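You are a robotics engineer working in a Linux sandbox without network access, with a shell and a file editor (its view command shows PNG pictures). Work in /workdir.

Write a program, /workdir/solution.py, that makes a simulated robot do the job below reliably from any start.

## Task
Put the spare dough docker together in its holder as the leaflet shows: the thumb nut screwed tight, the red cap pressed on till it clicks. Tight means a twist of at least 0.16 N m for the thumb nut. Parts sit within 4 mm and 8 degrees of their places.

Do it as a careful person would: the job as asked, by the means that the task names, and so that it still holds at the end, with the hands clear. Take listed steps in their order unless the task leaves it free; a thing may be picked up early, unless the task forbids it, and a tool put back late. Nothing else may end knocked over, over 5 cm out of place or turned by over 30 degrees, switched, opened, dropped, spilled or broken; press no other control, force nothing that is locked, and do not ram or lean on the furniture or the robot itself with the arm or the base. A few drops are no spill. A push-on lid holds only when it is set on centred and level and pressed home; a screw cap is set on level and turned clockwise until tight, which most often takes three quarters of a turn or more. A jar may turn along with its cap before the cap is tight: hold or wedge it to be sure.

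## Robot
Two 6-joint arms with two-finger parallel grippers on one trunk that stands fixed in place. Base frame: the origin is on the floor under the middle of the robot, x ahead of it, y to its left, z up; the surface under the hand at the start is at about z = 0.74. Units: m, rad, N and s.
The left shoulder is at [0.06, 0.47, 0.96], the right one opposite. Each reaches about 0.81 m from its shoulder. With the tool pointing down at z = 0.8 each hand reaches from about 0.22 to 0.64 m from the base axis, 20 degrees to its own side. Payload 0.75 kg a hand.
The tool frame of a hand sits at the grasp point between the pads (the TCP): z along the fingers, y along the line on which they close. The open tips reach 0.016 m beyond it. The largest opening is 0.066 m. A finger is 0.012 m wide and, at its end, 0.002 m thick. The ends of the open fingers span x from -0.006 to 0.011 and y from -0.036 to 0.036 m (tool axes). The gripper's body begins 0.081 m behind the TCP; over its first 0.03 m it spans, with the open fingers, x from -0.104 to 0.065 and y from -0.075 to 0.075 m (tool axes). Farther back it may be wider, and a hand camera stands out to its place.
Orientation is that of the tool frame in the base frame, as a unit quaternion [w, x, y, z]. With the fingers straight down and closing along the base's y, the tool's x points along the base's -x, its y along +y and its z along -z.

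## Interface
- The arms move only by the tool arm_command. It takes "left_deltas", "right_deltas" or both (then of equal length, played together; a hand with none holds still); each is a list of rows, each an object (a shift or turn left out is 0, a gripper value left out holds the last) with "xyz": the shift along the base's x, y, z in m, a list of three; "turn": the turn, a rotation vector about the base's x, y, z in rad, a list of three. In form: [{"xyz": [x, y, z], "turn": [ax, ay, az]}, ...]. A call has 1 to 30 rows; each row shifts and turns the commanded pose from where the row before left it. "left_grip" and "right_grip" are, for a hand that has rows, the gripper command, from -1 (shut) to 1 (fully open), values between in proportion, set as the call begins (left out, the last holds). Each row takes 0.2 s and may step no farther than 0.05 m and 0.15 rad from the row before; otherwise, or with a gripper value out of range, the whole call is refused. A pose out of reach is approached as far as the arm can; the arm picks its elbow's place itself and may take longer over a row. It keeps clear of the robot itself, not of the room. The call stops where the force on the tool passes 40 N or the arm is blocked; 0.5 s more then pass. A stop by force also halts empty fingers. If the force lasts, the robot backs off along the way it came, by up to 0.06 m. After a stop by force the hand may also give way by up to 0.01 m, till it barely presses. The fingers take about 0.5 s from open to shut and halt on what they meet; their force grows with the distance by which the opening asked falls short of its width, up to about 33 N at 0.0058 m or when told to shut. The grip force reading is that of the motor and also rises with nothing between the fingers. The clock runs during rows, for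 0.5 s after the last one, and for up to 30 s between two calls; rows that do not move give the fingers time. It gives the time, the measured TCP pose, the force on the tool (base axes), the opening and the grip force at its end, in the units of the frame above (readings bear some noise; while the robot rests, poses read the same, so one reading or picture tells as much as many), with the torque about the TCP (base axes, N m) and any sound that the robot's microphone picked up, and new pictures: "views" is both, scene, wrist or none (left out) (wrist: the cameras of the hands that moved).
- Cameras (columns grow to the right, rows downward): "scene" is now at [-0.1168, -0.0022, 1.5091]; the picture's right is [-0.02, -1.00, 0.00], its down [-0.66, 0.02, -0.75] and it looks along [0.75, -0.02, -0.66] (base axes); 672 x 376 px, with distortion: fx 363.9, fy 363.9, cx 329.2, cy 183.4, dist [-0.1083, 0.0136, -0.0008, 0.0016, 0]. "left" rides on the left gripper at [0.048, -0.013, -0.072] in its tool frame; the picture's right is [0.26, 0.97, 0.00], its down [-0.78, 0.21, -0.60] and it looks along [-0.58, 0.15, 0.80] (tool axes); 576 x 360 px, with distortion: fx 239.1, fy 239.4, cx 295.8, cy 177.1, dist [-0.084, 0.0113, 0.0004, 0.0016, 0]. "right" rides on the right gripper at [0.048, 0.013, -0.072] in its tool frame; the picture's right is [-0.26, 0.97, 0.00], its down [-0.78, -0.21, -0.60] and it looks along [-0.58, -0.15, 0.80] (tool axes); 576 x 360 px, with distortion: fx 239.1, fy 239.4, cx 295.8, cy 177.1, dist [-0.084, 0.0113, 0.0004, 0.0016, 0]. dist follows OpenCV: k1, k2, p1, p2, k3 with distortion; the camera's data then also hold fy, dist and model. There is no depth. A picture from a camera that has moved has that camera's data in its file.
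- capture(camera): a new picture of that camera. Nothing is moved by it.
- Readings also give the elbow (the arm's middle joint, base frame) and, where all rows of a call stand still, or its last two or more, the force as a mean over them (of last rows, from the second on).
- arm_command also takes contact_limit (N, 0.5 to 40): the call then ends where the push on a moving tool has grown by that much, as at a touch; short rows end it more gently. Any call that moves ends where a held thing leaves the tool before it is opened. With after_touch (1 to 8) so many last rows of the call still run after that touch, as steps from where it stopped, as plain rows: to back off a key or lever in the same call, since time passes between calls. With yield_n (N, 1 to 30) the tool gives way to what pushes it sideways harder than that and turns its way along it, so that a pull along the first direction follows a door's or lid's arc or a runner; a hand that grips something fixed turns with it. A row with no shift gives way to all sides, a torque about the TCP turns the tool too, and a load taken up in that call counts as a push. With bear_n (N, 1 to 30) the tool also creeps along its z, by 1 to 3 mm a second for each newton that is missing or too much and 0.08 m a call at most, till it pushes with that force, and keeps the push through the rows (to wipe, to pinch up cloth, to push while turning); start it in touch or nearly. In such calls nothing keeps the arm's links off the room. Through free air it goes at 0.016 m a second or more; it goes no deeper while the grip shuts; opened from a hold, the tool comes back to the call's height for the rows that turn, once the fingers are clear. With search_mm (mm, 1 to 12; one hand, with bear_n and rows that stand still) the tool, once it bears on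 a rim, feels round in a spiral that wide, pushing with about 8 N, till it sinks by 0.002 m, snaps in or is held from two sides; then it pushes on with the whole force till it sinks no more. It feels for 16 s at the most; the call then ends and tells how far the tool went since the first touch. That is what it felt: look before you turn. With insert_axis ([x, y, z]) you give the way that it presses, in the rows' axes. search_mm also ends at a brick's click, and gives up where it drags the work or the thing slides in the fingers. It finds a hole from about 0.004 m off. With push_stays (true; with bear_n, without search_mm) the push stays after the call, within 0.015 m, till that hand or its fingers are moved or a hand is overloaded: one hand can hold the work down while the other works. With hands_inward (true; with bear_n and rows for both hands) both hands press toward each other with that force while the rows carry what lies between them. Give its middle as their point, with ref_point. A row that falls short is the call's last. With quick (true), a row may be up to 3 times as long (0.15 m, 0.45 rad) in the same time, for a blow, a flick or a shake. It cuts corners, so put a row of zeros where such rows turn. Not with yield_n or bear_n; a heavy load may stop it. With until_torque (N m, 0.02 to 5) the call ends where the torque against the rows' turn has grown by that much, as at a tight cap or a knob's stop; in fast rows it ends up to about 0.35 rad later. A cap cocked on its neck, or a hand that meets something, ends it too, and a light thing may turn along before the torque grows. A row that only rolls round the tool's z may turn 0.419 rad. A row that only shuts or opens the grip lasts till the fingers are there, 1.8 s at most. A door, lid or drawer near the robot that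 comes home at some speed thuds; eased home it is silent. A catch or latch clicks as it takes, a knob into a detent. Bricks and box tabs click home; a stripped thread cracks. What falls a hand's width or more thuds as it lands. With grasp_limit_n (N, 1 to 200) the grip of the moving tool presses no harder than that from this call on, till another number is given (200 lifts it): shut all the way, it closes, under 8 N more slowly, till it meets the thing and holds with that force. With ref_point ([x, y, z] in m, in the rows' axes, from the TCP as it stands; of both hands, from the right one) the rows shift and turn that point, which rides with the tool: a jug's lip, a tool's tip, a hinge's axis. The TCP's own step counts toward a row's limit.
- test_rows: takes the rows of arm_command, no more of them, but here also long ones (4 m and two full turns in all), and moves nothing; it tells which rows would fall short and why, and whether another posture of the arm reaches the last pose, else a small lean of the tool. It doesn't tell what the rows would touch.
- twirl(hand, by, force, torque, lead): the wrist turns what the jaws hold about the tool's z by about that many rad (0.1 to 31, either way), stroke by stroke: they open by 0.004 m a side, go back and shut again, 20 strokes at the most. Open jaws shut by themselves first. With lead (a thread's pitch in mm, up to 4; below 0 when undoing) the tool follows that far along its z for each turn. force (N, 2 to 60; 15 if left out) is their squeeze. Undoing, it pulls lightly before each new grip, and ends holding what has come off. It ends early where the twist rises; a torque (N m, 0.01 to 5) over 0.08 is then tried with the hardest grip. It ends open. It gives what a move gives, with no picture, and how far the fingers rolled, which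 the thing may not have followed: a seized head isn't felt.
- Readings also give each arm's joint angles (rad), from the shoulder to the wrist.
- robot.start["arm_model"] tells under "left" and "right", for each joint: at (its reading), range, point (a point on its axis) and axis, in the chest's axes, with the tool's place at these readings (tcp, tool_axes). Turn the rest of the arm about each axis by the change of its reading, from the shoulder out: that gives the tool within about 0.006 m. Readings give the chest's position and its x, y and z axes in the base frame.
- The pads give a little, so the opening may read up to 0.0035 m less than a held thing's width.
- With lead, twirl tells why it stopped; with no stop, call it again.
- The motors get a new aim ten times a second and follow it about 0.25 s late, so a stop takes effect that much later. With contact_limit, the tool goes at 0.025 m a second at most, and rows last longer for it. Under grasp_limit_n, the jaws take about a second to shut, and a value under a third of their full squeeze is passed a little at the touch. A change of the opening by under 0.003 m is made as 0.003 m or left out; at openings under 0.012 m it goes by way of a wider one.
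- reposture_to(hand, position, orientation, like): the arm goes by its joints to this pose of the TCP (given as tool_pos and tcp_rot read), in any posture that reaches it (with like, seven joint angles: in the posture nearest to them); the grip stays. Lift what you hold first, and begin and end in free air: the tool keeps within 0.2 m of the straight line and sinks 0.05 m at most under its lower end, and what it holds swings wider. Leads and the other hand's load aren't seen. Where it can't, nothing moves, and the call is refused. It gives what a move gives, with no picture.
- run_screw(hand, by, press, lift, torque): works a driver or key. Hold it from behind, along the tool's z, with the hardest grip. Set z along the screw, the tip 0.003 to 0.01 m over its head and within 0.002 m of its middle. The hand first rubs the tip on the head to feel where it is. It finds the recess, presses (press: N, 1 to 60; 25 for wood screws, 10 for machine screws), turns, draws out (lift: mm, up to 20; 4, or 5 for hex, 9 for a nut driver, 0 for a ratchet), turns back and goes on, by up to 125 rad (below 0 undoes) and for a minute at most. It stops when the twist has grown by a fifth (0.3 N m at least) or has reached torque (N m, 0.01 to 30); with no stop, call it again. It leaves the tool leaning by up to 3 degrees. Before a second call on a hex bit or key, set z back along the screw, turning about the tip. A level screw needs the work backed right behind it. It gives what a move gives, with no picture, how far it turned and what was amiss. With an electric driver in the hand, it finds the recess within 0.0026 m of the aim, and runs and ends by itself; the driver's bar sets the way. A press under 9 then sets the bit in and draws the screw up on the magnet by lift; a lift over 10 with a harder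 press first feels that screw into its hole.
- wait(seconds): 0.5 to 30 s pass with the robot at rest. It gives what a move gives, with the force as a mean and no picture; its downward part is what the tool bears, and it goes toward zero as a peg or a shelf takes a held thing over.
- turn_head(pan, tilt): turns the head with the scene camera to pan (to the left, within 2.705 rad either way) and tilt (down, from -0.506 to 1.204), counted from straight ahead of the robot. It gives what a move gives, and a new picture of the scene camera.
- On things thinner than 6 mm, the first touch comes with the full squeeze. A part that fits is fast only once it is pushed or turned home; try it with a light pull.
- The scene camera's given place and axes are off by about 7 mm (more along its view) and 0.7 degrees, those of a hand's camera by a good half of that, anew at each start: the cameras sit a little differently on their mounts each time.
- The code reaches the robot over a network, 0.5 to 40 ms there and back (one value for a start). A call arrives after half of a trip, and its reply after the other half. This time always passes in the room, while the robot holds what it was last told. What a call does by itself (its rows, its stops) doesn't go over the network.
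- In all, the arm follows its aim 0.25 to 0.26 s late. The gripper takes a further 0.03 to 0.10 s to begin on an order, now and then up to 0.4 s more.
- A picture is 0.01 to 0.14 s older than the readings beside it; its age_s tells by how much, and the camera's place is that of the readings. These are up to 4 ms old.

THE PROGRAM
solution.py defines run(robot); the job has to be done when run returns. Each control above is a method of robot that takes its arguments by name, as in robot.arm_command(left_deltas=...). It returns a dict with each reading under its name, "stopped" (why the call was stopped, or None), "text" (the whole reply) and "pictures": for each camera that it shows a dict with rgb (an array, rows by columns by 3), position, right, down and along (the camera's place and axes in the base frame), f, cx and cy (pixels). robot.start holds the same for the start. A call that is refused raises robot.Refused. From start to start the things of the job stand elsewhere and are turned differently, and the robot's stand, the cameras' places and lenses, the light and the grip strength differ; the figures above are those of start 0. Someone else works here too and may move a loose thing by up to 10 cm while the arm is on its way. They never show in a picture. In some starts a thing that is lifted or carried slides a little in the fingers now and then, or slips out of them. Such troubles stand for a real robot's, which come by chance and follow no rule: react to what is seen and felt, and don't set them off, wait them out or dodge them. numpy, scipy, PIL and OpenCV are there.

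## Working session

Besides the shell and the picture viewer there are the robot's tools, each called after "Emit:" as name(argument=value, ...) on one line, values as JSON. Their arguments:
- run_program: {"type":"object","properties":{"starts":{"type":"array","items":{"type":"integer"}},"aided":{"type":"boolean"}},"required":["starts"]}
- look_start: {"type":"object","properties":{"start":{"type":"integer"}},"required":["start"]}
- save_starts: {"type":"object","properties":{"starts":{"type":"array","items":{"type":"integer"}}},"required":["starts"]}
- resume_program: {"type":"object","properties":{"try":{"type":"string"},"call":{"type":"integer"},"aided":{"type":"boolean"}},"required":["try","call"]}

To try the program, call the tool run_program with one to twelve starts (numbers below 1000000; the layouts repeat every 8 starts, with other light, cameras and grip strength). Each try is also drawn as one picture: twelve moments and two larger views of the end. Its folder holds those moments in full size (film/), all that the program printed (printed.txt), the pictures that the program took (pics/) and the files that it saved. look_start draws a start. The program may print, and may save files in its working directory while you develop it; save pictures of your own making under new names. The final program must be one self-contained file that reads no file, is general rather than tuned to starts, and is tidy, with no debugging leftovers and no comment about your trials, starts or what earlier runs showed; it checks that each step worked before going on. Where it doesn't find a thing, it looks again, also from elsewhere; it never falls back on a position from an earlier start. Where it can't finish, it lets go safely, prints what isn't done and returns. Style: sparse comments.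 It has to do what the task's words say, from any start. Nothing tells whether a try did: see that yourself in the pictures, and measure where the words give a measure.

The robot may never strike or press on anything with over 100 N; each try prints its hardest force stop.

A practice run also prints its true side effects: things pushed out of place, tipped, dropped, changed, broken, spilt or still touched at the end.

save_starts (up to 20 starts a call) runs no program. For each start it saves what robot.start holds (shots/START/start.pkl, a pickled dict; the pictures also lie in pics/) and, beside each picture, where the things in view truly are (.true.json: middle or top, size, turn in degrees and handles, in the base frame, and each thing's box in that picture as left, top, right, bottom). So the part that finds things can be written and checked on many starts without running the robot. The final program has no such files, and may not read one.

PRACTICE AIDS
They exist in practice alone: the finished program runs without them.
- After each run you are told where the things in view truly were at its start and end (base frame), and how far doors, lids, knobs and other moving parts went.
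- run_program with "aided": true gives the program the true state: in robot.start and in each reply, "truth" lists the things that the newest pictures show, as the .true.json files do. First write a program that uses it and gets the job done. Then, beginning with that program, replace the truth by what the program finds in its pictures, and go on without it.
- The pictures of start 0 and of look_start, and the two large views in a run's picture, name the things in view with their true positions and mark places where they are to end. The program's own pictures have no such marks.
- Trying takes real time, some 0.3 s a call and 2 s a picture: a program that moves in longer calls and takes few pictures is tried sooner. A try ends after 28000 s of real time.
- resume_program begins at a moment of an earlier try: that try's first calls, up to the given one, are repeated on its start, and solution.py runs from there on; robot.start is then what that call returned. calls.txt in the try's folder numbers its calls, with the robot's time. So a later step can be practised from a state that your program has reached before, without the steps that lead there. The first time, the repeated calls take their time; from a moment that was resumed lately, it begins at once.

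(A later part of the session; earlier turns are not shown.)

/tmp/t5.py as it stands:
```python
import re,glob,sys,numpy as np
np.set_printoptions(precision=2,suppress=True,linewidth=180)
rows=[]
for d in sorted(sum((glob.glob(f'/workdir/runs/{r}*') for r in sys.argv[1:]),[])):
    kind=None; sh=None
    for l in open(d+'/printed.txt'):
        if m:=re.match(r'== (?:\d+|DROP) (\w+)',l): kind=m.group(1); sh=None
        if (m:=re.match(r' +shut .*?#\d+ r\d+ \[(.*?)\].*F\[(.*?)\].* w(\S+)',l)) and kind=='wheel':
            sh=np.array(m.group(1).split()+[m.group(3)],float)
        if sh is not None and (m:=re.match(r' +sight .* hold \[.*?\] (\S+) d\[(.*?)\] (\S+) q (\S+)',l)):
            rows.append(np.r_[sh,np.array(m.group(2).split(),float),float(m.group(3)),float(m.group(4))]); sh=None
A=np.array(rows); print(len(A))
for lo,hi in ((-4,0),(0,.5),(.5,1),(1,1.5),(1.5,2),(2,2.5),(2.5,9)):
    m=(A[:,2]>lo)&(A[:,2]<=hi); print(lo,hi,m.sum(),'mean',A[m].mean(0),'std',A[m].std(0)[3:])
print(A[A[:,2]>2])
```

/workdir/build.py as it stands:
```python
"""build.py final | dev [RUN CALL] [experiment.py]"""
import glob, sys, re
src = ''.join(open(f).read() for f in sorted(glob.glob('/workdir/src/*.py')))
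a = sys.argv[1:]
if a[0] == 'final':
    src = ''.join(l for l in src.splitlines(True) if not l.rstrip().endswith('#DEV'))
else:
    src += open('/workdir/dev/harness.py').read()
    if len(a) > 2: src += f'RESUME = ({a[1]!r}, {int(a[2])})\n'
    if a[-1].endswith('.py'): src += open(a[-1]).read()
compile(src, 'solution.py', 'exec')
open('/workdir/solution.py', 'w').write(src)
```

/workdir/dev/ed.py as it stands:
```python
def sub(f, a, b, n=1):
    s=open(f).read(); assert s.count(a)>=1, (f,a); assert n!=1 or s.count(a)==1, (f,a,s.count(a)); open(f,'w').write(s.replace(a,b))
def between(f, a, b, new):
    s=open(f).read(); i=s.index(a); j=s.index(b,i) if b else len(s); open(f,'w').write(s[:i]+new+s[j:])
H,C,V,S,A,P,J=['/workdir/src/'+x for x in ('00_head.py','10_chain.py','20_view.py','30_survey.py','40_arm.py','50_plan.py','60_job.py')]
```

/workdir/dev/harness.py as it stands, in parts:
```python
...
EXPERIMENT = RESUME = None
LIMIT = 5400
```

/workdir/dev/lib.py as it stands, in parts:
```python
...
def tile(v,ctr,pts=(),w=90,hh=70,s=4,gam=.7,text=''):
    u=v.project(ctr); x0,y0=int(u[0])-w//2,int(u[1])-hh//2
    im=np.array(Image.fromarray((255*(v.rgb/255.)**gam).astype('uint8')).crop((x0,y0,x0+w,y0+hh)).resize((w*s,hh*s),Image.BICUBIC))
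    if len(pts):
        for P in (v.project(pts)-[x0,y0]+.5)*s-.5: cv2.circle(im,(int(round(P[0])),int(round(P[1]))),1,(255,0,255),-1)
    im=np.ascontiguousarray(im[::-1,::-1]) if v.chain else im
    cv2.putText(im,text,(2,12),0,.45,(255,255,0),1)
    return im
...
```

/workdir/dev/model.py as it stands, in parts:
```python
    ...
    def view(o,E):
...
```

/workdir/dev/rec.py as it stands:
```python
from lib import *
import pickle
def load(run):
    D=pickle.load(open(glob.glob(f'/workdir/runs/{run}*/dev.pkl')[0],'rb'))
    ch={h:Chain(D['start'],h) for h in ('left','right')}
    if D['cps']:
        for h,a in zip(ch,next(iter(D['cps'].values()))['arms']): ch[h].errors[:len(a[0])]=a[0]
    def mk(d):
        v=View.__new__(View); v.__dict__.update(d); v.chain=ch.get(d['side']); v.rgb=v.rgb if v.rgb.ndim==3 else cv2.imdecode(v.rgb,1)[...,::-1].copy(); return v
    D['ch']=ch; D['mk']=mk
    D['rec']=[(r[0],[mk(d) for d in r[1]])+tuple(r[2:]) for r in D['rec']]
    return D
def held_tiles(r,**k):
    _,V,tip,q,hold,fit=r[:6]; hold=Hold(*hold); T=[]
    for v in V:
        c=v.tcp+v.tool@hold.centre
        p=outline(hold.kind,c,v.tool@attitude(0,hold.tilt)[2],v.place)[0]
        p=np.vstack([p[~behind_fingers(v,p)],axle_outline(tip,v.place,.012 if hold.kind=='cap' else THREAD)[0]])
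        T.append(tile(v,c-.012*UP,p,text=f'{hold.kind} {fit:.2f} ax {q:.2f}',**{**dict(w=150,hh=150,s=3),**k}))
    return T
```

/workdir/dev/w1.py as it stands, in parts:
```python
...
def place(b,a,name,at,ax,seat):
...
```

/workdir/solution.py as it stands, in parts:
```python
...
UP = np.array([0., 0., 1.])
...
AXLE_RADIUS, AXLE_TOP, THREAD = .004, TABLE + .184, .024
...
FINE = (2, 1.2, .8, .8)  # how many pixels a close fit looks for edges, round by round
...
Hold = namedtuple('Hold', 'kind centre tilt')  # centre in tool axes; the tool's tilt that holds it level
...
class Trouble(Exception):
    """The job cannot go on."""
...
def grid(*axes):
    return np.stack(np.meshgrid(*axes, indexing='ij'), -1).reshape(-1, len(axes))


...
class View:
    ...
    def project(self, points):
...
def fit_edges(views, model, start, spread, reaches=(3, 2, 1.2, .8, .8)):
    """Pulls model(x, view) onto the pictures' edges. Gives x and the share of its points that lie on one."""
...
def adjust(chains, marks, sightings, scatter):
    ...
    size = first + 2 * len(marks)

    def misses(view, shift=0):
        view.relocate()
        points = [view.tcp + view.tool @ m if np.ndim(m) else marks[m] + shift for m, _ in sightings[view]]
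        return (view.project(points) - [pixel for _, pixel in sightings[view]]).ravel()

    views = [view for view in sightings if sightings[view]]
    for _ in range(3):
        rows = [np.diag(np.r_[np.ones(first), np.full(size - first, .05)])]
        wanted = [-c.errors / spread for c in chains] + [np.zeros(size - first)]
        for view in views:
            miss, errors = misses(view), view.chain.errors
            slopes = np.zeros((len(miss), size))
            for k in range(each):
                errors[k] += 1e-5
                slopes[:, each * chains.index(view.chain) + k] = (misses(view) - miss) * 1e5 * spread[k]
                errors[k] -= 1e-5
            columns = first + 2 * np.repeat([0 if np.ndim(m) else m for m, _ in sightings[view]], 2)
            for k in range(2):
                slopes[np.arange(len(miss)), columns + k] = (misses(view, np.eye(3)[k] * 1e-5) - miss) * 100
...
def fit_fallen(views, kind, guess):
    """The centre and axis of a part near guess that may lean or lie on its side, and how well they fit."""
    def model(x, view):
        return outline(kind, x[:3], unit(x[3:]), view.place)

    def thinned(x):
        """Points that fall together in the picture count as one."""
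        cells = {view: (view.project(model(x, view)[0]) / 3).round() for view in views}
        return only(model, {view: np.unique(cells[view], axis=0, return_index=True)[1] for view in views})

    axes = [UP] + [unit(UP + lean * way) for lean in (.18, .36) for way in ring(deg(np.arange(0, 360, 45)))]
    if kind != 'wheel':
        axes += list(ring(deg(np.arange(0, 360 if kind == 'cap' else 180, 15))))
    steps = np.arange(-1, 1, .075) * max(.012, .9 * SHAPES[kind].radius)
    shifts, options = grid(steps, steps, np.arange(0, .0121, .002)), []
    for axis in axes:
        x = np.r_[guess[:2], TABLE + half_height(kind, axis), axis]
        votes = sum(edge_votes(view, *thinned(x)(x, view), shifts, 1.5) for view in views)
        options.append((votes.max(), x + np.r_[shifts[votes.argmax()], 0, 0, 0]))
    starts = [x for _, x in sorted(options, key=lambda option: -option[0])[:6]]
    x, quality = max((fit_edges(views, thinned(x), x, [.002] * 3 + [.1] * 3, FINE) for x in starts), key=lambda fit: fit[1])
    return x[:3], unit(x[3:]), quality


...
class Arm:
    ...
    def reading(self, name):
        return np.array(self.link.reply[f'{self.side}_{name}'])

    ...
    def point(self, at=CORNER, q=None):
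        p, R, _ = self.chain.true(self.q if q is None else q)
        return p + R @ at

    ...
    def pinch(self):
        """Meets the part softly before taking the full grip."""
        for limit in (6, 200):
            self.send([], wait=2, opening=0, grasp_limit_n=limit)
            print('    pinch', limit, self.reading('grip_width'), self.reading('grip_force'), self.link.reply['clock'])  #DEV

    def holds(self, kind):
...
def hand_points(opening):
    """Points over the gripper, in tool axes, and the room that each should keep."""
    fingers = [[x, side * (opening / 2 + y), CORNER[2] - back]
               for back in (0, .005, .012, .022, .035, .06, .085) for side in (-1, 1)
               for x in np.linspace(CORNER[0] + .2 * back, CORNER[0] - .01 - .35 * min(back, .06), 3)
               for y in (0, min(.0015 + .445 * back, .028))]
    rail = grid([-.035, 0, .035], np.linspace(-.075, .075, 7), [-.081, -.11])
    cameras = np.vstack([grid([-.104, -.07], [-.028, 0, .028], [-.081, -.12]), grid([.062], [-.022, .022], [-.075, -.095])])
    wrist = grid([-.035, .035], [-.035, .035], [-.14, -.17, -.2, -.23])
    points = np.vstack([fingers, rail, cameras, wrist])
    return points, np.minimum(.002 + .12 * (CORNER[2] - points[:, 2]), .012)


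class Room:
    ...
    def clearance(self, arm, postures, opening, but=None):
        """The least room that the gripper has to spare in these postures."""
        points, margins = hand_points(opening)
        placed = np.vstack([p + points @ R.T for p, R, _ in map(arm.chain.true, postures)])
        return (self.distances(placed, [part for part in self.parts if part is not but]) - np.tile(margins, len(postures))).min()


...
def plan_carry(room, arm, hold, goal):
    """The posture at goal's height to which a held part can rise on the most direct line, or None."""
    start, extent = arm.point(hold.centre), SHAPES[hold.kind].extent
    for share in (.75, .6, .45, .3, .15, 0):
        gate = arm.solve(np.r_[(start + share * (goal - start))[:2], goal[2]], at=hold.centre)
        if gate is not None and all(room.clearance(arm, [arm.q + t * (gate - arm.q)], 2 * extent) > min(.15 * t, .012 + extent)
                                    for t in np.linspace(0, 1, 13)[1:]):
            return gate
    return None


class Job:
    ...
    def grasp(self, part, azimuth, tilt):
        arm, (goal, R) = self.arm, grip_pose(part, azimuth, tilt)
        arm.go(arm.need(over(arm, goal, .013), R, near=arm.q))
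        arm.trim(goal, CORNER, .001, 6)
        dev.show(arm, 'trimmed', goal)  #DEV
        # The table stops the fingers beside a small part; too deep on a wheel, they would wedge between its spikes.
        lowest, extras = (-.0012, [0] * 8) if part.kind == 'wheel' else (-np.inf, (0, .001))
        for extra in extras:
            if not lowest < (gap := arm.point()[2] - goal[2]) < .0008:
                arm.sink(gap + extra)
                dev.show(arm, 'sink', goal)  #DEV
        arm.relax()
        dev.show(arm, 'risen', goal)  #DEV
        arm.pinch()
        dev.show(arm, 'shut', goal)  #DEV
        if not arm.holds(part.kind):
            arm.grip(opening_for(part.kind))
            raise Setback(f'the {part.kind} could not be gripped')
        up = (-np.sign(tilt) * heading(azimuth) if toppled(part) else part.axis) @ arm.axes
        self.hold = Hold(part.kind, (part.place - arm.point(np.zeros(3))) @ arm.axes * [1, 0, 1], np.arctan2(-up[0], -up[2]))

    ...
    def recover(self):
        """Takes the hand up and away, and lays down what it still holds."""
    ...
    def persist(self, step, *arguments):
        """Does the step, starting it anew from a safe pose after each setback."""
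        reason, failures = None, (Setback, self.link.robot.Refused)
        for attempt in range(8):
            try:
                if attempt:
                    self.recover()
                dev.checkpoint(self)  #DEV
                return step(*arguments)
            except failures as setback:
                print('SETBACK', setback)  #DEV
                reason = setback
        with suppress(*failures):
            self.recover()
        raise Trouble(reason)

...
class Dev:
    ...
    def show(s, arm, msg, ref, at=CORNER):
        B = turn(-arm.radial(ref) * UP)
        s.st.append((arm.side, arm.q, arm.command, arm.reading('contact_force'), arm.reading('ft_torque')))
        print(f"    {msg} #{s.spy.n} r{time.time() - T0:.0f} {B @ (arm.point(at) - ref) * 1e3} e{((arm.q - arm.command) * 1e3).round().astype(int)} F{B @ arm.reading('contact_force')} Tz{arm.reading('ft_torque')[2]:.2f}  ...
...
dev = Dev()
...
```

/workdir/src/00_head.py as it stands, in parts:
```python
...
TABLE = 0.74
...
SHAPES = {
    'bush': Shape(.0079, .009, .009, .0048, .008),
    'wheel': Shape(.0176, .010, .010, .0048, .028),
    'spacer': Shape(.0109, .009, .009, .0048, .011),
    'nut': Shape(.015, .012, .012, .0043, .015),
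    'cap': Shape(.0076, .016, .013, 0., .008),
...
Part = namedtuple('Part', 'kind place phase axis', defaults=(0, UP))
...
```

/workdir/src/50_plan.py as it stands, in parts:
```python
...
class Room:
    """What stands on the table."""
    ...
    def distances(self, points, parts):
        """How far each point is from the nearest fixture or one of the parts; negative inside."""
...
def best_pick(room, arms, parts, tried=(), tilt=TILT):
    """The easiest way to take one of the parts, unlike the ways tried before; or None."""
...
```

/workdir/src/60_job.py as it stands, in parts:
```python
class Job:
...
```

Emit:
run_program(starts=[66,57,63,24,70,71], aided=true)

```text
start 66: the program ran to its end; ended at 1732 s after 1421 calls; force stops 0; side effects: none; picture: runs/027_start66/film.png
truly, at the start (base frame, m): brass bush middle [0.467, 0.029, 0.744], turned -51.0 degrees; spiked wheel middle [0.449, 0.152, 0.745], turned -50.0 degrees; wheel spacer middle [0.54, -0.201, 0.744], turned -104.0 degrees; spiked wheel middle [0.467, 0.251, 0.745], turned -53.0 degrees; wheel spacer middle [0.423, -0.099, 0.744], turned -69.0 degrees; spiked wheel middle [0.405, 0.363, 0.745], turned -57.0 degrees; wheel spacer middle [0.529, -0.296, 0.744], turned -84.0 degrees; spiked wheel middle [0.68, 0.198, 0.745], turned -61.0 degrees; wheel spacer middle [0.515, -0.05, 0.744], turned -96.0 degrees; spiked wheel middle [0.586, 0.199, 0.745], turned -59.0 degrees; wheel spacer middle [0.444, -0.047, 0.744], turned -45.0 degrees; spiked wheel middle [0.613, 0.326, 0.745], turned -20.0 degrees; brass bush middle [0.653, -0.098, 0.744], turned -82.0 degrees; thumb nut middle [0.362, -0.185, 0.746], turned -107.0 degrees; axle cap middle [0.644,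 -0.313, 0.748], turned -66.0 degrees; docker frame middle [0.626, 0.03, 0.838], turned -90.0 degrees
truly, at the end (base frame, m): spiked wheel middle [0.4, 0.218, 0.745], turned -56.0 degrees; wheel spacer middle [0.54, -0.201, 0.744], turned -104.0 degrees; spiked wheel middle [0.473, 0.255, 0.745], turned -61.0 degrees; wheel spacer middle [0.423, -0.099, 0.744], turned -69.0 degrees; spiked wheel middle [0.419, 0.361, 0.745], turned -57.0 degrees; wheel spacer middle [0.529, -0.296, 0.744], turned -84.0 degrees; spiked wheel middle [0.643, 0.215, 0.745], turned -61.0 degrees; wheel spacer middle [0.515, -0.05, 0.744], turned -96.0 degrees; spiked wheel middle [0.574, 0.205, 0.745], turned -36.0 degrees; wheel spacer middle [0.444, -0.047, 0.744], turned -45.0 degrees; spiked wheel middle [0.602, 0.31, 0.745], turned 1.0 degrees; brass bush middle [0.653, -0.098, 0.744], turned -82.0 degrees; thumb nut middle [0.362, -0.185, 0.746], turned -107.0 degrees; axle cap middle [0.644, -0.313, 0.748], turned -66.0 degrees
                                                                                                                                                                                                                                                                                                                                                                                                                                                                                                                                                                                                                                                                                                                                                                                                                                                                                                                                                                                                                                                                                                                                                                                                                                                                                                                                                                                                                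                                                                                                                                                                                                                                                                                                                                                                                                                                                                                                                                                                                                                                                                                                                                                                                                                                                                                                                                                                                                                                                                                                                                            
DONE calls 1421 clock 1731.5 real 1693

start 57: the program ran to its end; ended at 1778 s after 1360 calls; force stops 0; side effects: none; picture: runs/027_start57/film.png
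truly, at the start (base frame, m): brass bush middle [0.647, -0.11, 0.744], turned -117.0 degrees; spiked wheel middle [0.453, 0.054, 0.745], turned -116.0 degrees; wheel spacer middle [0.438, -0.065, 0.744], turned -87.0 degrees; spiked wheel middle [0.463, 0.176, 0.745], turned -105.0 degrees; wheel spacer middle [0.381, -0.038, 0.744], turned -103.0 degrees; spiked wheel middle [0.478, 0.386, 0.745], turned -43.0 degrees; wheel spacer middle [0.391, -0.153, 0.744], turned -60.0 degrees; spiked wheel middle [0.58, 0.123, 0.745], turned -75.0 degrees; wheel spacer middle [0.5, -0.108, 0.744], turned -34.0 degrees; spiked wheel middle [0.586, 0.241, 0.745], turned -38.0 degrees; wheel spacer middle [0.55, -0.088, 0.744], turned -78.0 degrees; spiked wheel middle [0.583, 0.391, 0.745], turned -50.0 degrees; brass bush middle [0.597, -0.043, 0.744], turned -88.0 degrees; thumb nut middle [0.522, -0.32, 0.746], turned -118.0 degrees; axle cap middle [0.6, -0.242, 0.748], turned -68.0 degrees
truly, at the end (base frame, m): brass bush middle [0.647, -0.11, 0.744], turned -117.0 degrees; spiked wheel middle [0.479, 0.084, 0.745], turned -134.0 degrees; wheel spacer middle [0.438, -0.065, 0.744], turned -87.0 degrees; spiked wheel middle [0.472, 0.191, 0.745], turned -113.0 degrees; wheel spacer middle [0.381, -0.038, 0.744], turned -103.0 degrees; spiked wheel middle [0.478, 0.386, 0.745], turned -43.0 degrees; wheel spacer middle [0.391, -0.153, 0.744], turned -60.0 degrees; spiked wheel middle [0.596, 0.221, 0.745], turned -122.0 degrees; wheel spacer middle [0.5, -0.108, 0.744], turned -34.0 degrees; spiked wheel middle [0.595, 0.279, 0.745], turned -57.0 degrees; wheel spacer middle [0.55, -0.088, 0.744], turned -78.0 degrees; spiked wheel middle [0.581, 0.413, 0.745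], turned -58.0 degrees; brass bush middle [0.597, -0.043, 0.744], turned -88.0 degrees; thumb nut middle [0.522, -0.32, 0.746], turned -118.0 degrees; axle cap middle [0.6, -0.242, 0.748], turned -68.0 degrees; dough docker leaflet middle [0.805, 0.3, 0.873], turned -105.0 degrees
                                                                                                                                                                                                                                                                                                                                                                                                                                                                                                                                                                                                                                                                                                                                                                                                                                                                                                                                                                                                                                                                                                                                                                                                                                                                                                                                                                                                                                                                                                                                                                                                                                                                                                                                                                                                                                                                                                                                                                                                                                                                                                                                                                                                     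                                                                                                                                                                                                                                                                                                                                                       
DONE calls 1360 clock 1778.2 real 1757

start 63: the program ran to its end; ended at 1724 s after 1421 calls; force stops 0; side effects: none; picture: runs/027_start63/film.png
truly, at the start (base frame, m): brass bush middle [0.599, -0.068, 0.744], turned -123.0 degrees; spiked wheel middle [0.44, 0.075, 0.745], turned -119.0 degrees; wheel spacer middle [0.453, -0.044, 0.744], turned -96.0 degrees; spiked wheel middle [0.452, 0.182, 0.745], turned -113.0 degrees; wheel spacer middle [0.423, -0.166, 0.744], turned -50.0 degrees; spiked wheel middle [0.459, 0.345, 0.745], turned -30.0 degrees; wheel spacer middle [0.374, -0.162, 0.744], turned -41.0 degrees; spiked wheel middle [0.651, 0.118, 0.745], turned -91.0 degrees; wheel spacer middle [0.537, -0.103, 0.744], turned -38.0 degrees; spiked wheel middle [0.544, 0.233, 0.745], turned -44.0 degrees; wheel spacer middle [0.42, -0.088, 0.744], turned -47.0 degrees; spiked wheel middle [0.606, 0.373, 0.745], turned -22.0 degrees; brass bush middle [0.592, -0.197, 0.744], turned -70.0 degrees; thumb nut middle [0.448, -0.279, 0.746], turned -58.0 degrees; axle cap middle [0.545, -0.27, 0.748], turned -53.0 degrees; docker frame middle [0.626, 0.03, 0.838], turned -90.0 degrees
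truly, at the end (base frame, m): spiked wheel middle [0.458, 0.108, 0.745], turned -135.0 degrees; wheel spacer middle [0.453, -0.044, 0.744], turned -96.0 degrees; spiked wheel middle [0.457, 0.192, 0.745], turned -118.0 degrees; wheel spacer middle [0.423, -0.166, 0.744], turned -50.0 degrees; spiked wheel middle [0.466, 0.348, 0.745], turned -34.0 degrees; wheel spacer middle [0.374, -0.162, 0.744], turned -41.0 degrees; spiked wheel middle [0.612, 0.178, 0.745], turned -94.0 degrees; wheel spacer middle [0.537, -0.103, 0.744], turned -38.0 degrees; spiked wheel middle [0.549, 0.243, 0.745], turned -55.0 degrees; wheel spacer middle [0.42, -0.088, 0.744], turned -47.0 degrees; spiked wheel middle [0.602, 0.413, 0.745], turned -35.0 degrees; thumb nut middle [0.448, -0.279, 0.746], turned -58.0 degrees
                                                                                                                                                                                                                                                                                                                                                                                                                                                                                                                                                                                                                                                                                                                                                                                                                                                                                                                                                                                                                                                                                                                                                                                                                                                                                                                                                                                                                                                                                                                                                                                                                                              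                                                                                                                                                                                                                                                                                                                                                                                                                                                                                                                                                                                                                                                                                                                                                                                                                                                                                                              
DONE calls 1421 clock 1723.5 real 1722

start 24: the program ran to its end; ended at 1768 s after 1378 calls; force stops 0; side effects: none; picture: runs/027_start24/film.png
truly, at the start (base frame, m): brass bush middle [0.665, -0.129, 0.744], turned -69.0 degrees; spiked wheel middle [0.421, 0.05, 0.745], turned -72.0 degrees; wheel spacer middle [0.48, -0.125, 0.744], turned -65.0 degrees; spiked wheel middle [0.421, 0.158, 0.745], turned -59.0 degrees; wheel spacer middle [0.548, -0.141, 0.744], turned -106.0 degrees; spiked wheel middle [0.475, 0.254, 0.745], turned -92.0 degrees; wheel spacer middle [0.518, -0.361, 0.744], turned -82.0 degrees; spiked wheel middle [0.525, 0.021, 0.745], turned -48.0 degrees; wheel spacer middle [0.535, -0.207, 0.744], turned -79.0 degrees; spiked wheel middle [0.563, 0.134, 0.745], turned -75.0 degrees; wheel spacer middle [0.59, -0.274, 0.744], turned -83.0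 degrees; spiked wheel middle [0.6, 0.237, 0.745], turned -36.0 degrees; brass bush middle [0.607, -0.228, 0.744], turned -76.0 degrees; thumb nut middle [0.356, -0.3, 0.746], turned -129.0 degrees; axle cap middle [0.547, -0.299, 0.748], turned -114.0 degrees; docker frame middle [0.626, -0.07, 0.838], turned -90.0 degrees
truly, at the end (base frame, m): brass bush middle [0.665, -0.129, 0.744], turned -69.0 degrees; spiked wheel middle [0.43, 0.06, 0.745], turned -85.0 degrees; wheel spacer middle [0.48, -0.125, 0.744], turned -65.0 degrees; spiked wheel middle [0.436, 0.162, 0.745], turned -66.0 degrees; wheel spacer middle [0.548, -0.141, 0.744], turned -106.0 degrees; spiked wheel middle [0.475, 0.254, 0.745], turned -92.0 degrees; wheel spacer middle [0.518, -0.361, 0.744], turned -82.0 degrees; spiked wheel middle [0.543, 0.107, 0.745], turned -68.0 degrees; wheel spacer middle [0.535, -0.207, 0.744], turned -79.0 degrees; spiked wheel middle [0.563, 0.162, 0.745], turned -70.0 degrees; wheel spacer middle [0.59, -0.274, 0.744], turned -83.0 degrees; spiked wheel middle [0.608, 0.278, 0.745], turned -58.0 degrees; brass bush middle [0.607, -0.228, 0.744], turned -76.0 degrees; thumb nut middle [0.356, -0.3, 0.746], turned -129.0 degrees; axle cap middle [0.547, -0.299, 0.748], turned -114.0 degrees; docker frame middle [0.626, -0.07, 0.838], turned -90.0 degrees
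                                                                                                                                                                                                                                                                                                                                                                                                                                                                                                                                                                                                                                                                                                                                                                                                                                                                                                                                                                                                                                                                                                                                                                                                                                                                                                                                                                                                                                                                                                                                                                                                                                                                                                                                                                                                                                                                                                                                                                                                                                                                                                                                                                                                                                                                                                                                                                                                                                                                                                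                                                            
DONE calls 1378 clock 1767.7 real 1778

start 70: the program ran to its end; ended at 1778 s after 1442 calls; force stops 0; side effects: none; picture: runs/027_start70/film.png
truly, at the start (base frame, m): brass bush middle [0.626, -0.134, 0.744], turned -108.0 degrees; spiked wheel middle [0.393, -0.028, 0.745], turned -84.0 degrees; wheel spacer middle [0.418, -0.125, 0.744], turned -81.0 degrees; spiked wheel middle [0.474, 0.062, 0.745], turned -70.0 degrees; wheel spacer middle [0.367, -0.168, 0.744], turned -56.0 degrees; spiked wheel middle [0.347, 0.133, 0.745], turned -69.0 degrees; wheel spacer middle [0.471, -0.27, 0.744], turned -94.0 degrees; spiked wheel middle [0.602, 0.019, 0.745], turned -53.0 degrees; wheel spacer middle [0.645, -0.189, 0.744], turned -55.0 degrees; spiked wheel middle [0.473, 0.157, 0.745], turned -53.0 degrees; wheel spacer middle [0.494, -0.141, 0.744], turned -45.0 degrees; spiked wheel middle [0.653, 0.299, 0.745], turned -42.0 degrees; brass bush middle [0.625, -0.307, 0.744], turned -85.0 degrees; thumb nut middle [0.392, -0.378, 0.746], turned -122.0 degrees; axle cap middle [0.588, -0.421, 0.748], turned -94.0 degrees; docker frame middle [0.626, -0.07, 0.838], turned -90.0 degrees
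truly, at the end (base frame, m): brass bush middle [0.626, -0.134, 0.744], turned -108.0 degrees; spiked wheel middle [0.399, -0.036, 0.745], turned -83.0 degrees; wheel spacer middle [0.418, -0.125, 0.744], turned -81.0 degrees; spiked wheel middle [0.482, 0.077, 0.745], turned -79.0 degrees; wheel spacer middle [0.367, -0.168, 0.744], turned -56.0 degrees; spiked wheel middle [0.359, 0.131, 0.745], turned -77.0 degrees; wheel spacer middle [0.471, -0.27, 0.744], turned -94.0 degrees; spiked wheel middle [0.528, 0.079, 0.745], turned -53.0 degrees; wheel spacer middle [0.645, -0.189, 0.744], turned -55.0 degrees; spiked wheel middle [0.483, 0.169, 0.745], turned -61.0 degrees; wheel spacer middle [0.494, -0.141, 0.744], turned -45.0 degrees; spiked wheel middle [0.673, 0.382, 0.745], turned -43.0 degrees; brass bush middle [0.625, -0.307, 0.744], turned -85.0 degrees; thumb nut middle [0.392, -0.378, 0.746], turned -122.0 degrees; axle cap middle [0.588, -0.421, 0.748], turned -94.0 degrees; docker frame middle [0.626, -0.07, 0.838], turned -90.0 degrees
                                                                                                                                                                                                                                                                                                                                                                                                                                                                                                                                                                                                                                                                                                                                                                                                                                                                                                                                                                                                                                                                                                                                                                                                                                                                                                                                                                              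                                                                                                                                                                                                                                                                                                                                                                                                                                                                                                                                                                                                                                                                                                                                                                                                                                                                                                                                                                                                                                                                                                                                                                              
DONE calls 1442 clock 1778.2 real 1797

start 71: the program ran to its end; ended at 1845 s after 1610 calls; force stops 0; side effects: furador wheel is still touched; picture: runs/027_start71/film.png
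truly, at the start (base frame, m): brass bush middle [0.599, -0.068, 0.744], turned -123.0 degrees; spiked wheel middle [0.44, 0.075, 0.745], turned -119.0 degrees; wheel spacer middle [0.453, -0.044, 0.744], turned -96.0 degrees; spiked wheel middle [0.452, 0.182, 0.745], turned -113.0 degrees; wheel spacer middle [0.423, -0.166, 0.744], turned -50.0 degrees; spiked wheel middle [0.459, 0.345, 0.745], turned -30.0 degrees; wheel spacer middle [0.374, -0.162, 0.744], turned -41.0 degrees; spiked wheel middle [0.651, 0.118, 0.745], turned -91.0 degrees; wheel spacer middle [0.537, -0.103, 0.744], turned -38.0 degrees; spiked wheel middle [0.544, 0.233, 0.745], turned -44.0 degrees; wheel spacer middle [0.42, -0.088, 0.744], turned -47.0 degrees; spiked wheel middle [0.606, 0.373, 0.745], turned -22.0 degrees; brass bush middle [0.592, -0.197, 0.744], turned -70.0 degrees; thumb nut middle [0.448, -0.279, 0.746], turned -58.0 degrees; axle cap middle [0.545, -0.27, 0.748], turned -53.0 degrees; docker frame middle [0.626, 0.03, 0.838], turned -90.0 degrees
truly, at the end (base frame, m): brass bush middle [0.599, -0.068, 0.744], turned -123.0 degrees; spiked wheel middle [0.403, 0.105, 0.745], turned -133.0 degrees; wheel spacer middle [0.453, -0.044, 0.744], turned -96.0 degrees; spiked wheel middle [0.443, 0.203, 0.745], turned -121.0 degrees; wheel spacer middle [0.423, -0.166, 0.744], turned -50.0 degrees; spiked wheel middle [0.425, 0.358, 0.745], turned -34.0 degrees; wheel spacer middle [0.374, -0.162, 0.744], turned -41.0 degrees; spiked wheel middle [0.61, 0.204, 0.745], turned -105.0 degrees; wheel spacer middle [0.537, -0.103, 0.744], turned -38.0 degrees; spiked wheel middle [0.553, 0.248, 0.745], turned -52.0 degrees; wheel spacer middle [0.42, -0.088, 0.744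], turned -47.0 degrees; spiked wheel middle [0.603, 0.416, 0.745], turned -36.0 degrees; brass bush middle [0.592, -0.197, 0.744], turned -70.0 degrees; thumb nut middle [0.448, -0.279, 0.746], turned -58.0 degrees; axle cap middle [0.545, -0.27, 0.748], turned -53.0 degrees; docker frame middle [0.626, 0.03, 0.838], turned -90.0 degrees
                                                                                                                                                                                                                                                                                                                                                                                                                                                                                                                                                                                                                                                                                                                                                                                                                                                                                                                                                                                                                                                                                                                                                                                                                                                                                                                                                                                                                                                                                                                                                                                                                                                                                                                                                                                                                                                                                                                                                                                                                                                                                                                                           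                                                                                                                                                                                                                                                                                                                                                                               
FAILED at 0: TimeoutError('real time') calls 1610 clock 1845.0 real 1801
```

```bash
cd /workdir; python3 dev/wg.py 027; python3 /tmp/t5.py 027; grep -h SETBACK runs/027*/printed.txt | sort | uniq -c; grep -h '  !' runs/027*/printed.txt | cut -c1-100 | sed 's/[0-9]\+/N/g' | sort | uniq -c; sed -n '20,50p' runs/027_start66/printed.txt | cut -c1-170; for s in 66 57 63 24 70 71; do echo $(grep -c ' sink ' runs/027_start$s/printed.txt) $(grep -c ' shut ' runs/027_start$s/printed.txt); done
```

```text
428
mean [-0.19  0.09 -0.41 -0.8   0.01  0.13 -0.05 32.82 -2.6   0.  ]
std  [ 0.85  0.79  0.7   0.72  0.88  0.92  0.68  0.17 13.45  0.  ]
-4 -1.5 30 events 0 shut z -0.72 0.47
-1.5 -0.8 112 events 0 shut z -0.6 0.43
-0.8 -0.2 129 events 0 shut z -0.08 0.51
-0.2 0.4 103 events 0 shut z 0.36 0.5
0.4 3 54 events 0 shut z 0.73 0.46
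426
-4 0 247 mean [-0.28  0.08 -0.53 32.89  0.29  0.01  0.24 -0.26  0.8 ] std [0.15 0.63 0.04 0.46 0.4  0.05]
0 0.5 89 mean [ 0.2   0.18  0.31 32.73  0.47  0.    0.28 -0.29  0.8 ] std [0.13 0.53 0.04 0.41 0.21 0.07]
0.5 1 64 mean [ 0.54  0.18  0.77 32.71  0.48  0.    0.47 -0.33  0.79] std [0.14 0.63 0.05 0.48 0.21 0.06]
1 1.5 24 mean [ 0.79  0.31  1.22 32.7   0.11  0.    0.47 -0.23  0.8 ] std [0.15 0.57 0.05 0.55 0.15 0.05]
1.5 2 2 mean [ 2.15  0.35  1.75 32.7   1.1   0.    0.8  -0.35  0.87] std [0.   0.8  0.   0.5  0.15 0.  ]
2 2.5 0 mean [nan nan nan nan nan nan nan nan nan] std [nan nan nan nan nan nan]
2.5 9 0 mean [nan nan nan nan nan nan nan nan nan] std [nan nan nan nan nan nan]
[]
      3 SETBACK gone
      1 SETBACK the left arm stopped: stopped in row 4 (left hand): the held thing left the tool; the commanded pose is now the measured one
      1 SETBACK the left arm stopped: stopped in row 6 (left hand): the held thing left the tool; the commanded pose is now the measured one
      1 SETBACK the left arm stopped: stopped in row 7 (left hand): the held thing left the tool; the commanded pose is now the measured one
      3    ! N arm_command ['stopped in row N (left hand): the held thing left the tool; the commanded pos
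    risen #80 r95 [0.  1.1 0.8] e[ 0 16  5 -2  4  1] F[ 0.4 -0.2 -1.6] Tz0.01 w44.1
    pinch 6 0.0336 3.5 94.4
    pinch 200 0.0324 30.6 95.6
    shut #82 r99 [0.3 0.9 1.1] e[ 0 16  5 -2  2  3] F[-0.  -0.8 -0.6] Tz0.04 w32.4
  sight #85 tip [537.3  33.7 924. ] d[0. 0. 0.] q 0.00 hold [10.9  0.  16.7] 46.9 d[0.3 0.  0.1] -0.2 q 0.91 T[ 0.2 -1.9 -0.1] yaw -51.0 tilt 2
  lying #93 left [392.1 220.4 744.3] d[ 4.1  2.3 -0.5] lean 0 q 0.74 yaw 2 clr 4 T[-0.1 -2.4  0.7] yaw -51.0 tilt 0
== 0 wheel cycle 1
    trimmed #95 r111 [ 4.  -0.9  8.1] e[ 0 16  5 -8 -7  7] F[-0.1  0.1 -0.9] Tz0.03 w44.4
    sink #96 r112 [-0.1 -0.6 -0.7] e[ 0  6  5  2  1 -3] F[-2.8  0.2  1.5] Tz0.00 w44.4
    risen #97 r113 [-1.1 -1.2 -1.7] e[ 0 16  5 -4 10  3] F[-1.1  0.2 -1.3] Tz-0.02 w44.4
    pinch 6 0.0336 6.9 112.9
    pinch 200 0.033 31.4 114.1
    shut #99 r116 [ 0.3 -0.1 -0.3] e[ 1 16  4  9  3 -6] F[-0.7  0.6  0.1] Tz-0.03 w33.0
  sight #102 tip [537.3  33.7 924. ] d[0. 0. 0.] q 0.00 hold [ 9.   0.  15.7] 45.6 d[0.8 0.  0.9] -0.5 q 0.83 T[ 0.1 -2.4  0.5] yaw -50.0 tilt 3
  lying #110 left [395.4 219.5 744.3] d[ 3.3 -0.9 -0. ] lean 0 q 0.72 yaw 2 clr 4 T[-0.4 -1.5  0.7] yaw -51.0 tilt 0
== 0 wheel cycle 2
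    trimmed #112 r130 [ 5.8  0.7 11.7] e[ 0 17  5  3 -4 -4] F[-0.7 -0.  -0.3] Tz-0.04 w43.8
    sink #113 r131 [0.6 0.7 1.3] e[0 0 5 0 5 0] F[-0.2  0.1  2.9] Tz-0.02 w43.8
    sink #114 r131 [0.2 0.6 0.2] e[ 0  4  5 -2  1  0] F[-0.2 -0.7  1.1] Tz0.03 w43.8
    risen #115 r132 [-0.1  0.1 -0.2] e[ 0 16  5 -4  5  3] F[ 0.5 -0.1 -0.6] Tz0.03 w43.8
    pinch 6 0.0333 8.3 132.3
    pinch 200 0.0327 32.3 133.5
    shut #117 r135 [ 0.5 -0.3  0.8] e[ 3 15  6  5  3 -2] F[-1.2  0.5  0.1] Tz-0.02 w32.7
  sight #120 tip [537.3  33.7 924. ] d[0. 0. 0.] q 0.00 hold [11.1  0.  15.5] 46.6 d[-0.7  0.   0.5] -0.1 q 0.79 T[ 0.1 -2.1 -0.1] yaw -51.0 tilt 2
  lying #128 left [395.8 219.9 744.5] d[0.4 0.3 0.2] lean 0 q 0.71 yaw 2 clr 4 T[ 0.2 -1.9  0.5] yaw -52.0 tilt 0
== 0 wheel cycle 3
    trimmed #129 r148 [ 6.7  0.4 12.7] e[ 2  5 13  3 -3 -7] F[-2.5 -1.1  1.8] Tz0.03 w43.8
    sink #130 r149 [ 1.5 -0.1  0.9] e[-1  3  4 -7  1  2] F[-1.  -0.8  0.5] Tz0.02 w43.8
    sink #131 r150 [ 1.  -0.1 -0.3] e[0 5 5 0 2 0] F[-2.  -0.1  1.9] Tz0.02 w43.8
    risen #132 r150 [ 0.9 -0.5 -0.4] e[ 0 16  5 -4  3  2] F[-0.4 -0.8  0. ] Tz0.04 w43.8
    pinch 6 0.0333 8.2 151.0
145 70
121 70
160 70
123 70
171 70
171 78/tmp/t5.py:14: RuntimeWarning: Mean of empty slice.
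  m=(A[:,2]>lo)&(A[:,2]<=hi); print(lo,hi,m.sum(),'mean',A[m].mean(0),'std',A[m].std(0)[3:])
numpy/_core/_methods.py:136: RuntimeWarning: invalid value encountered in divide
  ret = um.true_divide(
numpy/_core/_methods.py:222: RuntimeWarning: Degrees of freedom <= 0 for slice
  ret = _var(a, axis=axis, dtype=dtype, out=out, ddof=ddof,
numpy/_core/_methods.py:180: RuntimeWarning: invalid value encountered in divide
  arrmean = um.true_divide(arrmean, div, out=arrmean,
numpy/_core/_methods.py:211: RuntimeWarning: invalid value encountered in divide
  ret = um.true_divide(
```

```bash
cd /workdir; for f in runs/027*/printed.txt; do grep -B5 'SETBACK' $f | grep -E 'shut|SETBACK|lying|sight' | cut -c1-150 | sed "s|^|$(echo $f | cut -c15-16) |"; done
```

```text
66   lying #58 right [457.4 146.2 747.3] d[ 7.6 -9.   2.3] lean 0 q 0.00 yaw -2 clr 4 T[-69.4  69.8  -2.3] yaw -50.0 tilt 0
66 SETBACK gone
70   lying #1157 left [530.5  83.1 745.5] d[-1.7  0.3 -0.1] lean 0 q 0.60 yaw 30 clr 4 T[-2.5 -4.1 -0.5] yaw -53.0 tilt 0
70   lying #1169 left [663.9 306.5 748.8] d[9.3 2.2 3.8] lean 0 q 0.00 yaw -12 clr 4 T[ 9.1 75.5 -3.8] yaw -43.0 tilt 0
70 SETBACK gone
71   lying #177 left [457.1  90.1 745.3] d[2.3 0.7 0. ] lean 0 q 0.70 yaw -0 clr 4 T[-2.1  2.9 -0.3] yaw -127.0 tilt 0
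71   lying #189 left [464.9  80.2 748.4] d[ 7.8 -9.9  3.2] lean 0 q 0.06 yaw -8 clr 4 T[-74.9  12.8  -3.4] yaw -125.0 tilt 0
71 SETBACK gone
71     shut #435 r493 [-0.3  0.3 -0.4] e[ 0 18  5 -2  4  7] F[-0.7  0.8 -0.5] Tz0.00 w32.6
71 SETBACK the left arm stopped: stopped in row 7 (left hand): the held thing left the tool; the commanded pose is now the measured one
71     shut #903 r1000 [0.2 0.2 0. ] e[ 0 16  4 -3  4  2] F[ 0.7 -0.4  0.3] Tz0.00 w32.6
71 SETBACK the left arm stopped: stopped in row 4 (left hand): the held thing left the tool; the commanded pose is now the measured one
71     shut #922 r1029 [ 0.2 -2.1  0.5] e[  0  16   4 -10   5   5] F[-0.4  0.2  0.5] Tz0.01 w32.6
71   sight #925 tip [537.1  26.6 924. ] d[0. 0. 0.] q 0.00 hold [10.  -0.  16.4] 46.1 d[ 0.6 -0.   0.3] -0.3 q 0.81 T[-2.4  2.4 -0.6] yaw -35.0 tilt 3
71 SETBACK the left arm stopped: stopped in row 6 (left hand): the held thing left the tool; the commanded pose is now the measured one
```

```bash
cd /workdir/dev; export PYTHONPATH=$PYTHONPATH:/workdir/dev; cat > /tmp/t6.py <<'E'
from rec import *
D=load(sys.argv[1]); c=next(iter(D['cps'].values()))
class R: start=D['start']
job=Job(R())
for a,(e,cm,cp) in zip(job.arms,c['arms']): a.chain.errors[:]=e
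room=Room(c['room'][0],0,[],[]); room.blocks=c['room'][1]
print(room.tip)
for kind in ('wheel','bush'):
    print(kind)
    for x in np.arange(.76,.27,-.03):
        s=''
        for y in np.arange(.48,-.49,-.03):
            p=Part(kind,np.array([x,y,TABLE+SHAPES[kind].height/2]),.1)
            if room.distances(p.place[None],[])[0]<SHAPES[kind].extent+.003: s+='#'; continue
            k=best_pick(room,job.arms,[p]); s+='X' if k is None else (k.arm.side[0] if k.clearance>0 else k.arm.side[0].upper())
        print(f'{x:.2f}',s)
E
(timeout 550 python3 /tmp/t6.py 027_start66 > /tmp/o1.txt 2>&1 &) ; timeout 550 python3 /tmp/t6.py 027_start70 > /tmp/o2.txt 2>&1; sleep 5; paste /tmp/o1.txt /tmp/o2.txt
```

```text
[0.54 0.03 0.92]	[ 0.54 -0.07  0.92]
wheel	wheel
0.76 #################XXXXXXXrrrrrrrrr	0.76 ################X###XXXXXrrrrrrrr
0.73 lllllllllllXX#####XXXXrrrrrrrrrrr	0.73 #####################Xrrrrrrrrrrr
0.70 lllllllllllll#####XXrrrrrrrrrrrrr	0.70 llllllllll###########rrrrrrrrrrrr
0.67 lllllllllllll#####Xrrrrrrrrrrrrrr	0.67 lllllllllllllllX#####rrrrrrrrrrrr
0.64 lllllllllllll#####rrrrrrrrrrrrrrr	0.64 llllllllllllllll#####rrrrrrrrrrrr
0.61 lllllllllllll#####rrrrrrrrrrrrrrr	0.61 llllllllllllllll#####rrrrrrrrrrrr
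0.58 lllllllllllll#####rrrrrrrrrrrrrrr	0.58 llllllllllllllll#####rrrrrrrrrrrr
0.55 lllllllllllll#####rrrrrrrrrrrrrrr	0.55 llllllllllllllll#####rrrrrrrrrrrr
0.52 lllllllllllll#####rrrrrrrrrrrrrrr	0.52 llllllllllllllll#####rrrrrrrrrrrr
0.49 lllllllllllll#####rrrrrrrrrrrrrrr	0.49 llllllllllllllll#####rrrrrrrrrrrr
0.46 llllllllllllllllllrrrrrrrrrrrrrrr	0.46 llllllllllllllllllrrrrrrrrrrrrrrr
0.43 lllllllllllllllllrrrrrrrrrrrrrrrr	0.43 lllllllllllllllllrrrrrrrrrrrrrrrr
0.40 llllllllllllllllrrrrrrlrrrrrrrrrr	0.40 llllllllllllllllrrrrrrlrrrrrrrrrr
0.37 lllllllllllllllrrrrrrrlrrrrrrrrrr	0.37 lllllllllllllllrrrrrrrlrrrrrrrrrr
0.34 lllllllllllllrrrrrrrrrrlrrrrrrrrr	0.34 llllllllllllllrrrrrrrrrlrrrrrrrrr
0.31 llllllllllllrllllllrrrrrrrrrrrrrr	0.31 lllllllllllllllllllrrrrlrrrrrrrrr
0.28 lllllllllrrrlllllllrrrrrrrrrrrrrr	0.28 lllllllllrrrlllllllrrrrrrrrrrrrrr
bush	bush
0.76 L##########XXXXXXXXXXXXXrrrrrrrrr	0.76 X###############XXXXXXXXXrrrrrrrr
0.73 lllllllllllXX####XXXXXrrrrrrrrrrr	0.73 lLLX############X####Xrrrrrrrrrrr
0.70 lllllllllllll####XXXrrrrrrrrrrrrr	0.70 llllllllllllLXXXX####rrrrrrrrrrrr
0.67 lllllllllllll####Xrrrrrrrrrrrrrrr	0.67 lllllllllllllllXX####rrrrrrrrrrrr
0.64 lllllllllllll####rrrrrrrrrrrrrrrr	0.64 llllllllllllllllX####rrrrrrrrrrrr
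0.61 lllllllllllll####rrrrrrrrrrrrrrrr	0.61 lllllllllllllllll####rrrrrrrrrrrr
0.58 lllllllllllll####rrrrrrrrrrrrrrrr	0.58 lllllllllllllllll####rrrrrrrrrrrr
0.55 llllllllllllll###rrrrrrrrrrrrrrrr	0.55 lllllllllllllllll####rrrrrrrrrrrr
0.52 llllllllllllll###rrrrrrrrrrrrrrrr	0.52 lllllllllllllllll####rrrrrrrrrrrr
0.49 llllllllllllllllrrrrlrrrrrrrrrrrr	0.49 llllllllllllllrlllrrrrrrrrrrrrrrr
0.46 llllllllllllllllllrrrrrrrrrrrrrrr	0.46 llllllllllllllllrrrrrrrrrrrrrrrrr
0.43 llllllllllllllllrrrrrlrrrrrrrrrrr	0.43 lllllllllllllllllrrrrlrrrrrrrrrrr
0.40 lllllllllllllllllrrrrrlrrrrrrrrrr	0.40 lllllllllllllllllrrrrrlrrrrrrrrrr
0.37 lllllllllllllllllrrrrrlrrrrrrrrrr	0.37 lllllllllllllllllrrrrrlrrrrrrrrrr
0.34 llllllllllllllllllrrrrrrrrrrrrrrr	0.34 llllllllllllllllllrrrrrlrrrrrrrrr
0.31 lllllllllllllllllllrrrrlrrrrrrrrr	0.31 llllllllllllllllllrrrrrlrrrrrrrrr
0.28 lllllllllllllllllllrrrrrrrrrrrrrr	0.28 lllllllllllllllllllrrrrlrrrrrrrrr
```

```bash
cd /workdir; python3 - <<'E'
exec(open('dev/ed.py').read())
sub(A,"""            print('    pinch', limit, self.reading('grip_width'), self.reading('grip_force'), self.link.reply['clock'])  #DEV
""","")
sub(J,"""        dev.show(arm, 'risen', goal)  #DEV
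""","")
sub(J,"""        with suppress(*failures):
            self.recover()
        raise Trouble(reason)""","""        for _ in range(3):
            with suppress(*failures):
                self.recover()
                break
        raise Trouble(reason)""")
E
python3 build.py final; python3 -m pyflakes solution.py 2>&1 | head; awk 'length>120{print FILENAME": "FNR": "length": "$0}' solution.py; wc solution.py; python3 - <<'E'
import re
s=open('/workdir/solution.py').read()
for n in set(re.findall(r'def (\w+)',s))|set(re.findall(r'\b[A-Z][A-Z_]{2,}\b',s)):
    if len(re.findall(r'\b'+n+r'\b',s))<2: print('unused',n)
E
```

```text
python3.13: No module named pyflakes
solution.py: 269: 128:     points = [side * AXLE_RADIUS - UP * levels, -side * AXLE_RADIUS - UP * levels, -.003 * arc, AXLE_RADIUS * arc - length * UP]
solution.py: 367: 121:             body = np.vstack([rim * shape.radius + UP * z * shape.height for z in (-.5, .4)] + [rim * shape.extent * .9])
solution.py: 609: 124:     x, quality = max((fit_edges(views, thinned(x), x, [.002] * 3 + [.1] * 3, FINE) for x in starts), key=lambda fit: fit[1])
solution.py: 837: 124:     cameras = np.vstack([grid([-.104, -.07], [-.028, 0, .028], [-.081, -.12]), grid([.062], [-.022, .022], [-.075, -.095])])
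solution.py: 869: 129:         return (self.distances(placed, [part for part in self.parts if part is not but]) - np.tile(margins, len(postures))).min()
solution.py: 960: 127:         if gate is not None and all(room.clearance(arm, [arm.q + t * (gate - arm.q)], 2 * extent) > min(.15 * t, .012 + extent)
solution.py: 1102: 125:         self.hold = Hold(part.kind, (part.place - arm.point(np.zeros(3))) @ arm.axes * [1, 0, 1], np.arctan2(-up[0], -up[2]))
 1370  8218 66600 solution.py
unused MORPH_OPEN
```

```bash
cd /workdir; python3 - <<'E'
exec(open('dev/ed.py').read())
sub(V,"""    points = [side * AXLE_RADIUS - UP * levels, -side * AXLE_RADIUS - UP * levels, -.003 * arc, AXLE_RADIUS * arc - length * UP]
    return tip + np.vstack(points), np.vstack([np.tile(UP, (32, 1)), along, along])""",
"""    flanks = [k * side * AXLE_RADIUS - UP * levels for k in (1, -1)]
    points = np.vstack([*flanks, -.003 * arc, AXLE_RADIUS * arc - length * UP])
    return tip + points, np.vstack([np.tile(UP, (32, 1)), along, along])""")
sub(V,"""            body = np.vstack([rim * shape.radius + UP * z * shape.height for z in (-.5, .4)] + [rim * shape.extent * .9])
            model = cv2.convexHull(view.project(place + body).astype(np.float32))""",
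"""            body = [rim * shape.radius + UP * z * shape.height for z in (-.5, .4)] + [rim * shape.extent * .9]
            model = cv2.convexHull(view.project(place + np.vstack(body)).astype(np.float32))""")
sub(S,"""    starts = [x for _, x in sorted(options, key=lambda option: -option[0])[:6]]
    x, quality = max((fit_edges(views, thinned(x), x, [.002] * 3 + [.1] * 3, FINE) for x in starts), key=lambda fit: fit[1])""",
"""    fits = [fit_edges(views, thinned(x), x, [.002] * 3 + [.1] * 3, FINE)
            for _, x in sorted(options, key=lambda option: -option[0])[:6]]
    x, quality = max(fits, key=lambda fit: fit[1])""")
sub(P,"""    cameras = np.vstack([grid([-.104, -.07], [-.028, 0, .028], [-.081, -.12]), grid([.062], [-.022, .022], [-.075, -.095])])
""","""    mount = grid([-.104, -.07], [-.028, 0, .028], [-.081, -.12])
    camera = grid([.062], [-.022, .022], [-.075, -.095])
""")
sub(P,"[fingers, rail, cameras, wrist]","[fingers, rail, mount, camera, wrist]")
sub(P,"""        return (self.distances(placed, [part for part in self.parts if part is not but]) - np.tile(margins, len(postures))).min()""",
"""        others = [part for part in self.parts if part is not but]
        return (self.distances(placed, others) - np.tile(margins, len(postures))).min()""")
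sub(P,"""        if gate is not None and all(room.clearance(arm, [arm.q + t * (gate - arm.q)], 2 * extent) > min(.15 * t, .012 + extent)
                                    for t in np.linspace(0, 1, 13)[1:]):""",
"""        if gate is not None and all(room.clearance(arm, [q + t * (gate - q)], 2 * extent) > min(.15 * t, .012 + extent)
                                    for t in np.linspace(0, 1, 13)[1:]):""")
sub(P,"    start, extent = arm.point(hold.centre), SHAPES[hold.kind].extent","    q, start, extent = arm.q, arm.point(hold.centre), SHAPES[hold.kind].extent")
sub(J,"""        self.hold = Hold(part.kind, (part.place - arm.point(np.zeros(3))) @ arm.axes * [1, 0, 1], np.arctan2(-up[0], -up[2]))""",
"""        centre = (part.place - arm.point(np.zeros(3))) @ arm.axes * [1, 0, 1]
        self.hold = Hold(part.kind, centre, np.arctan2(-up[0], -up[2]))""")
E
python3 build.py final; awk 'length>120{print FILENAME": "FNR": "length": "$0}' solution.py; cp solution.py bak/final_a.py; sed -i 's/^LIMIT = 5400/LIMIT = 9000/' dev/harness.py; python3 build.py dev; cp -r src bak/src_$(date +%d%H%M)
```

```text
(no output)
```

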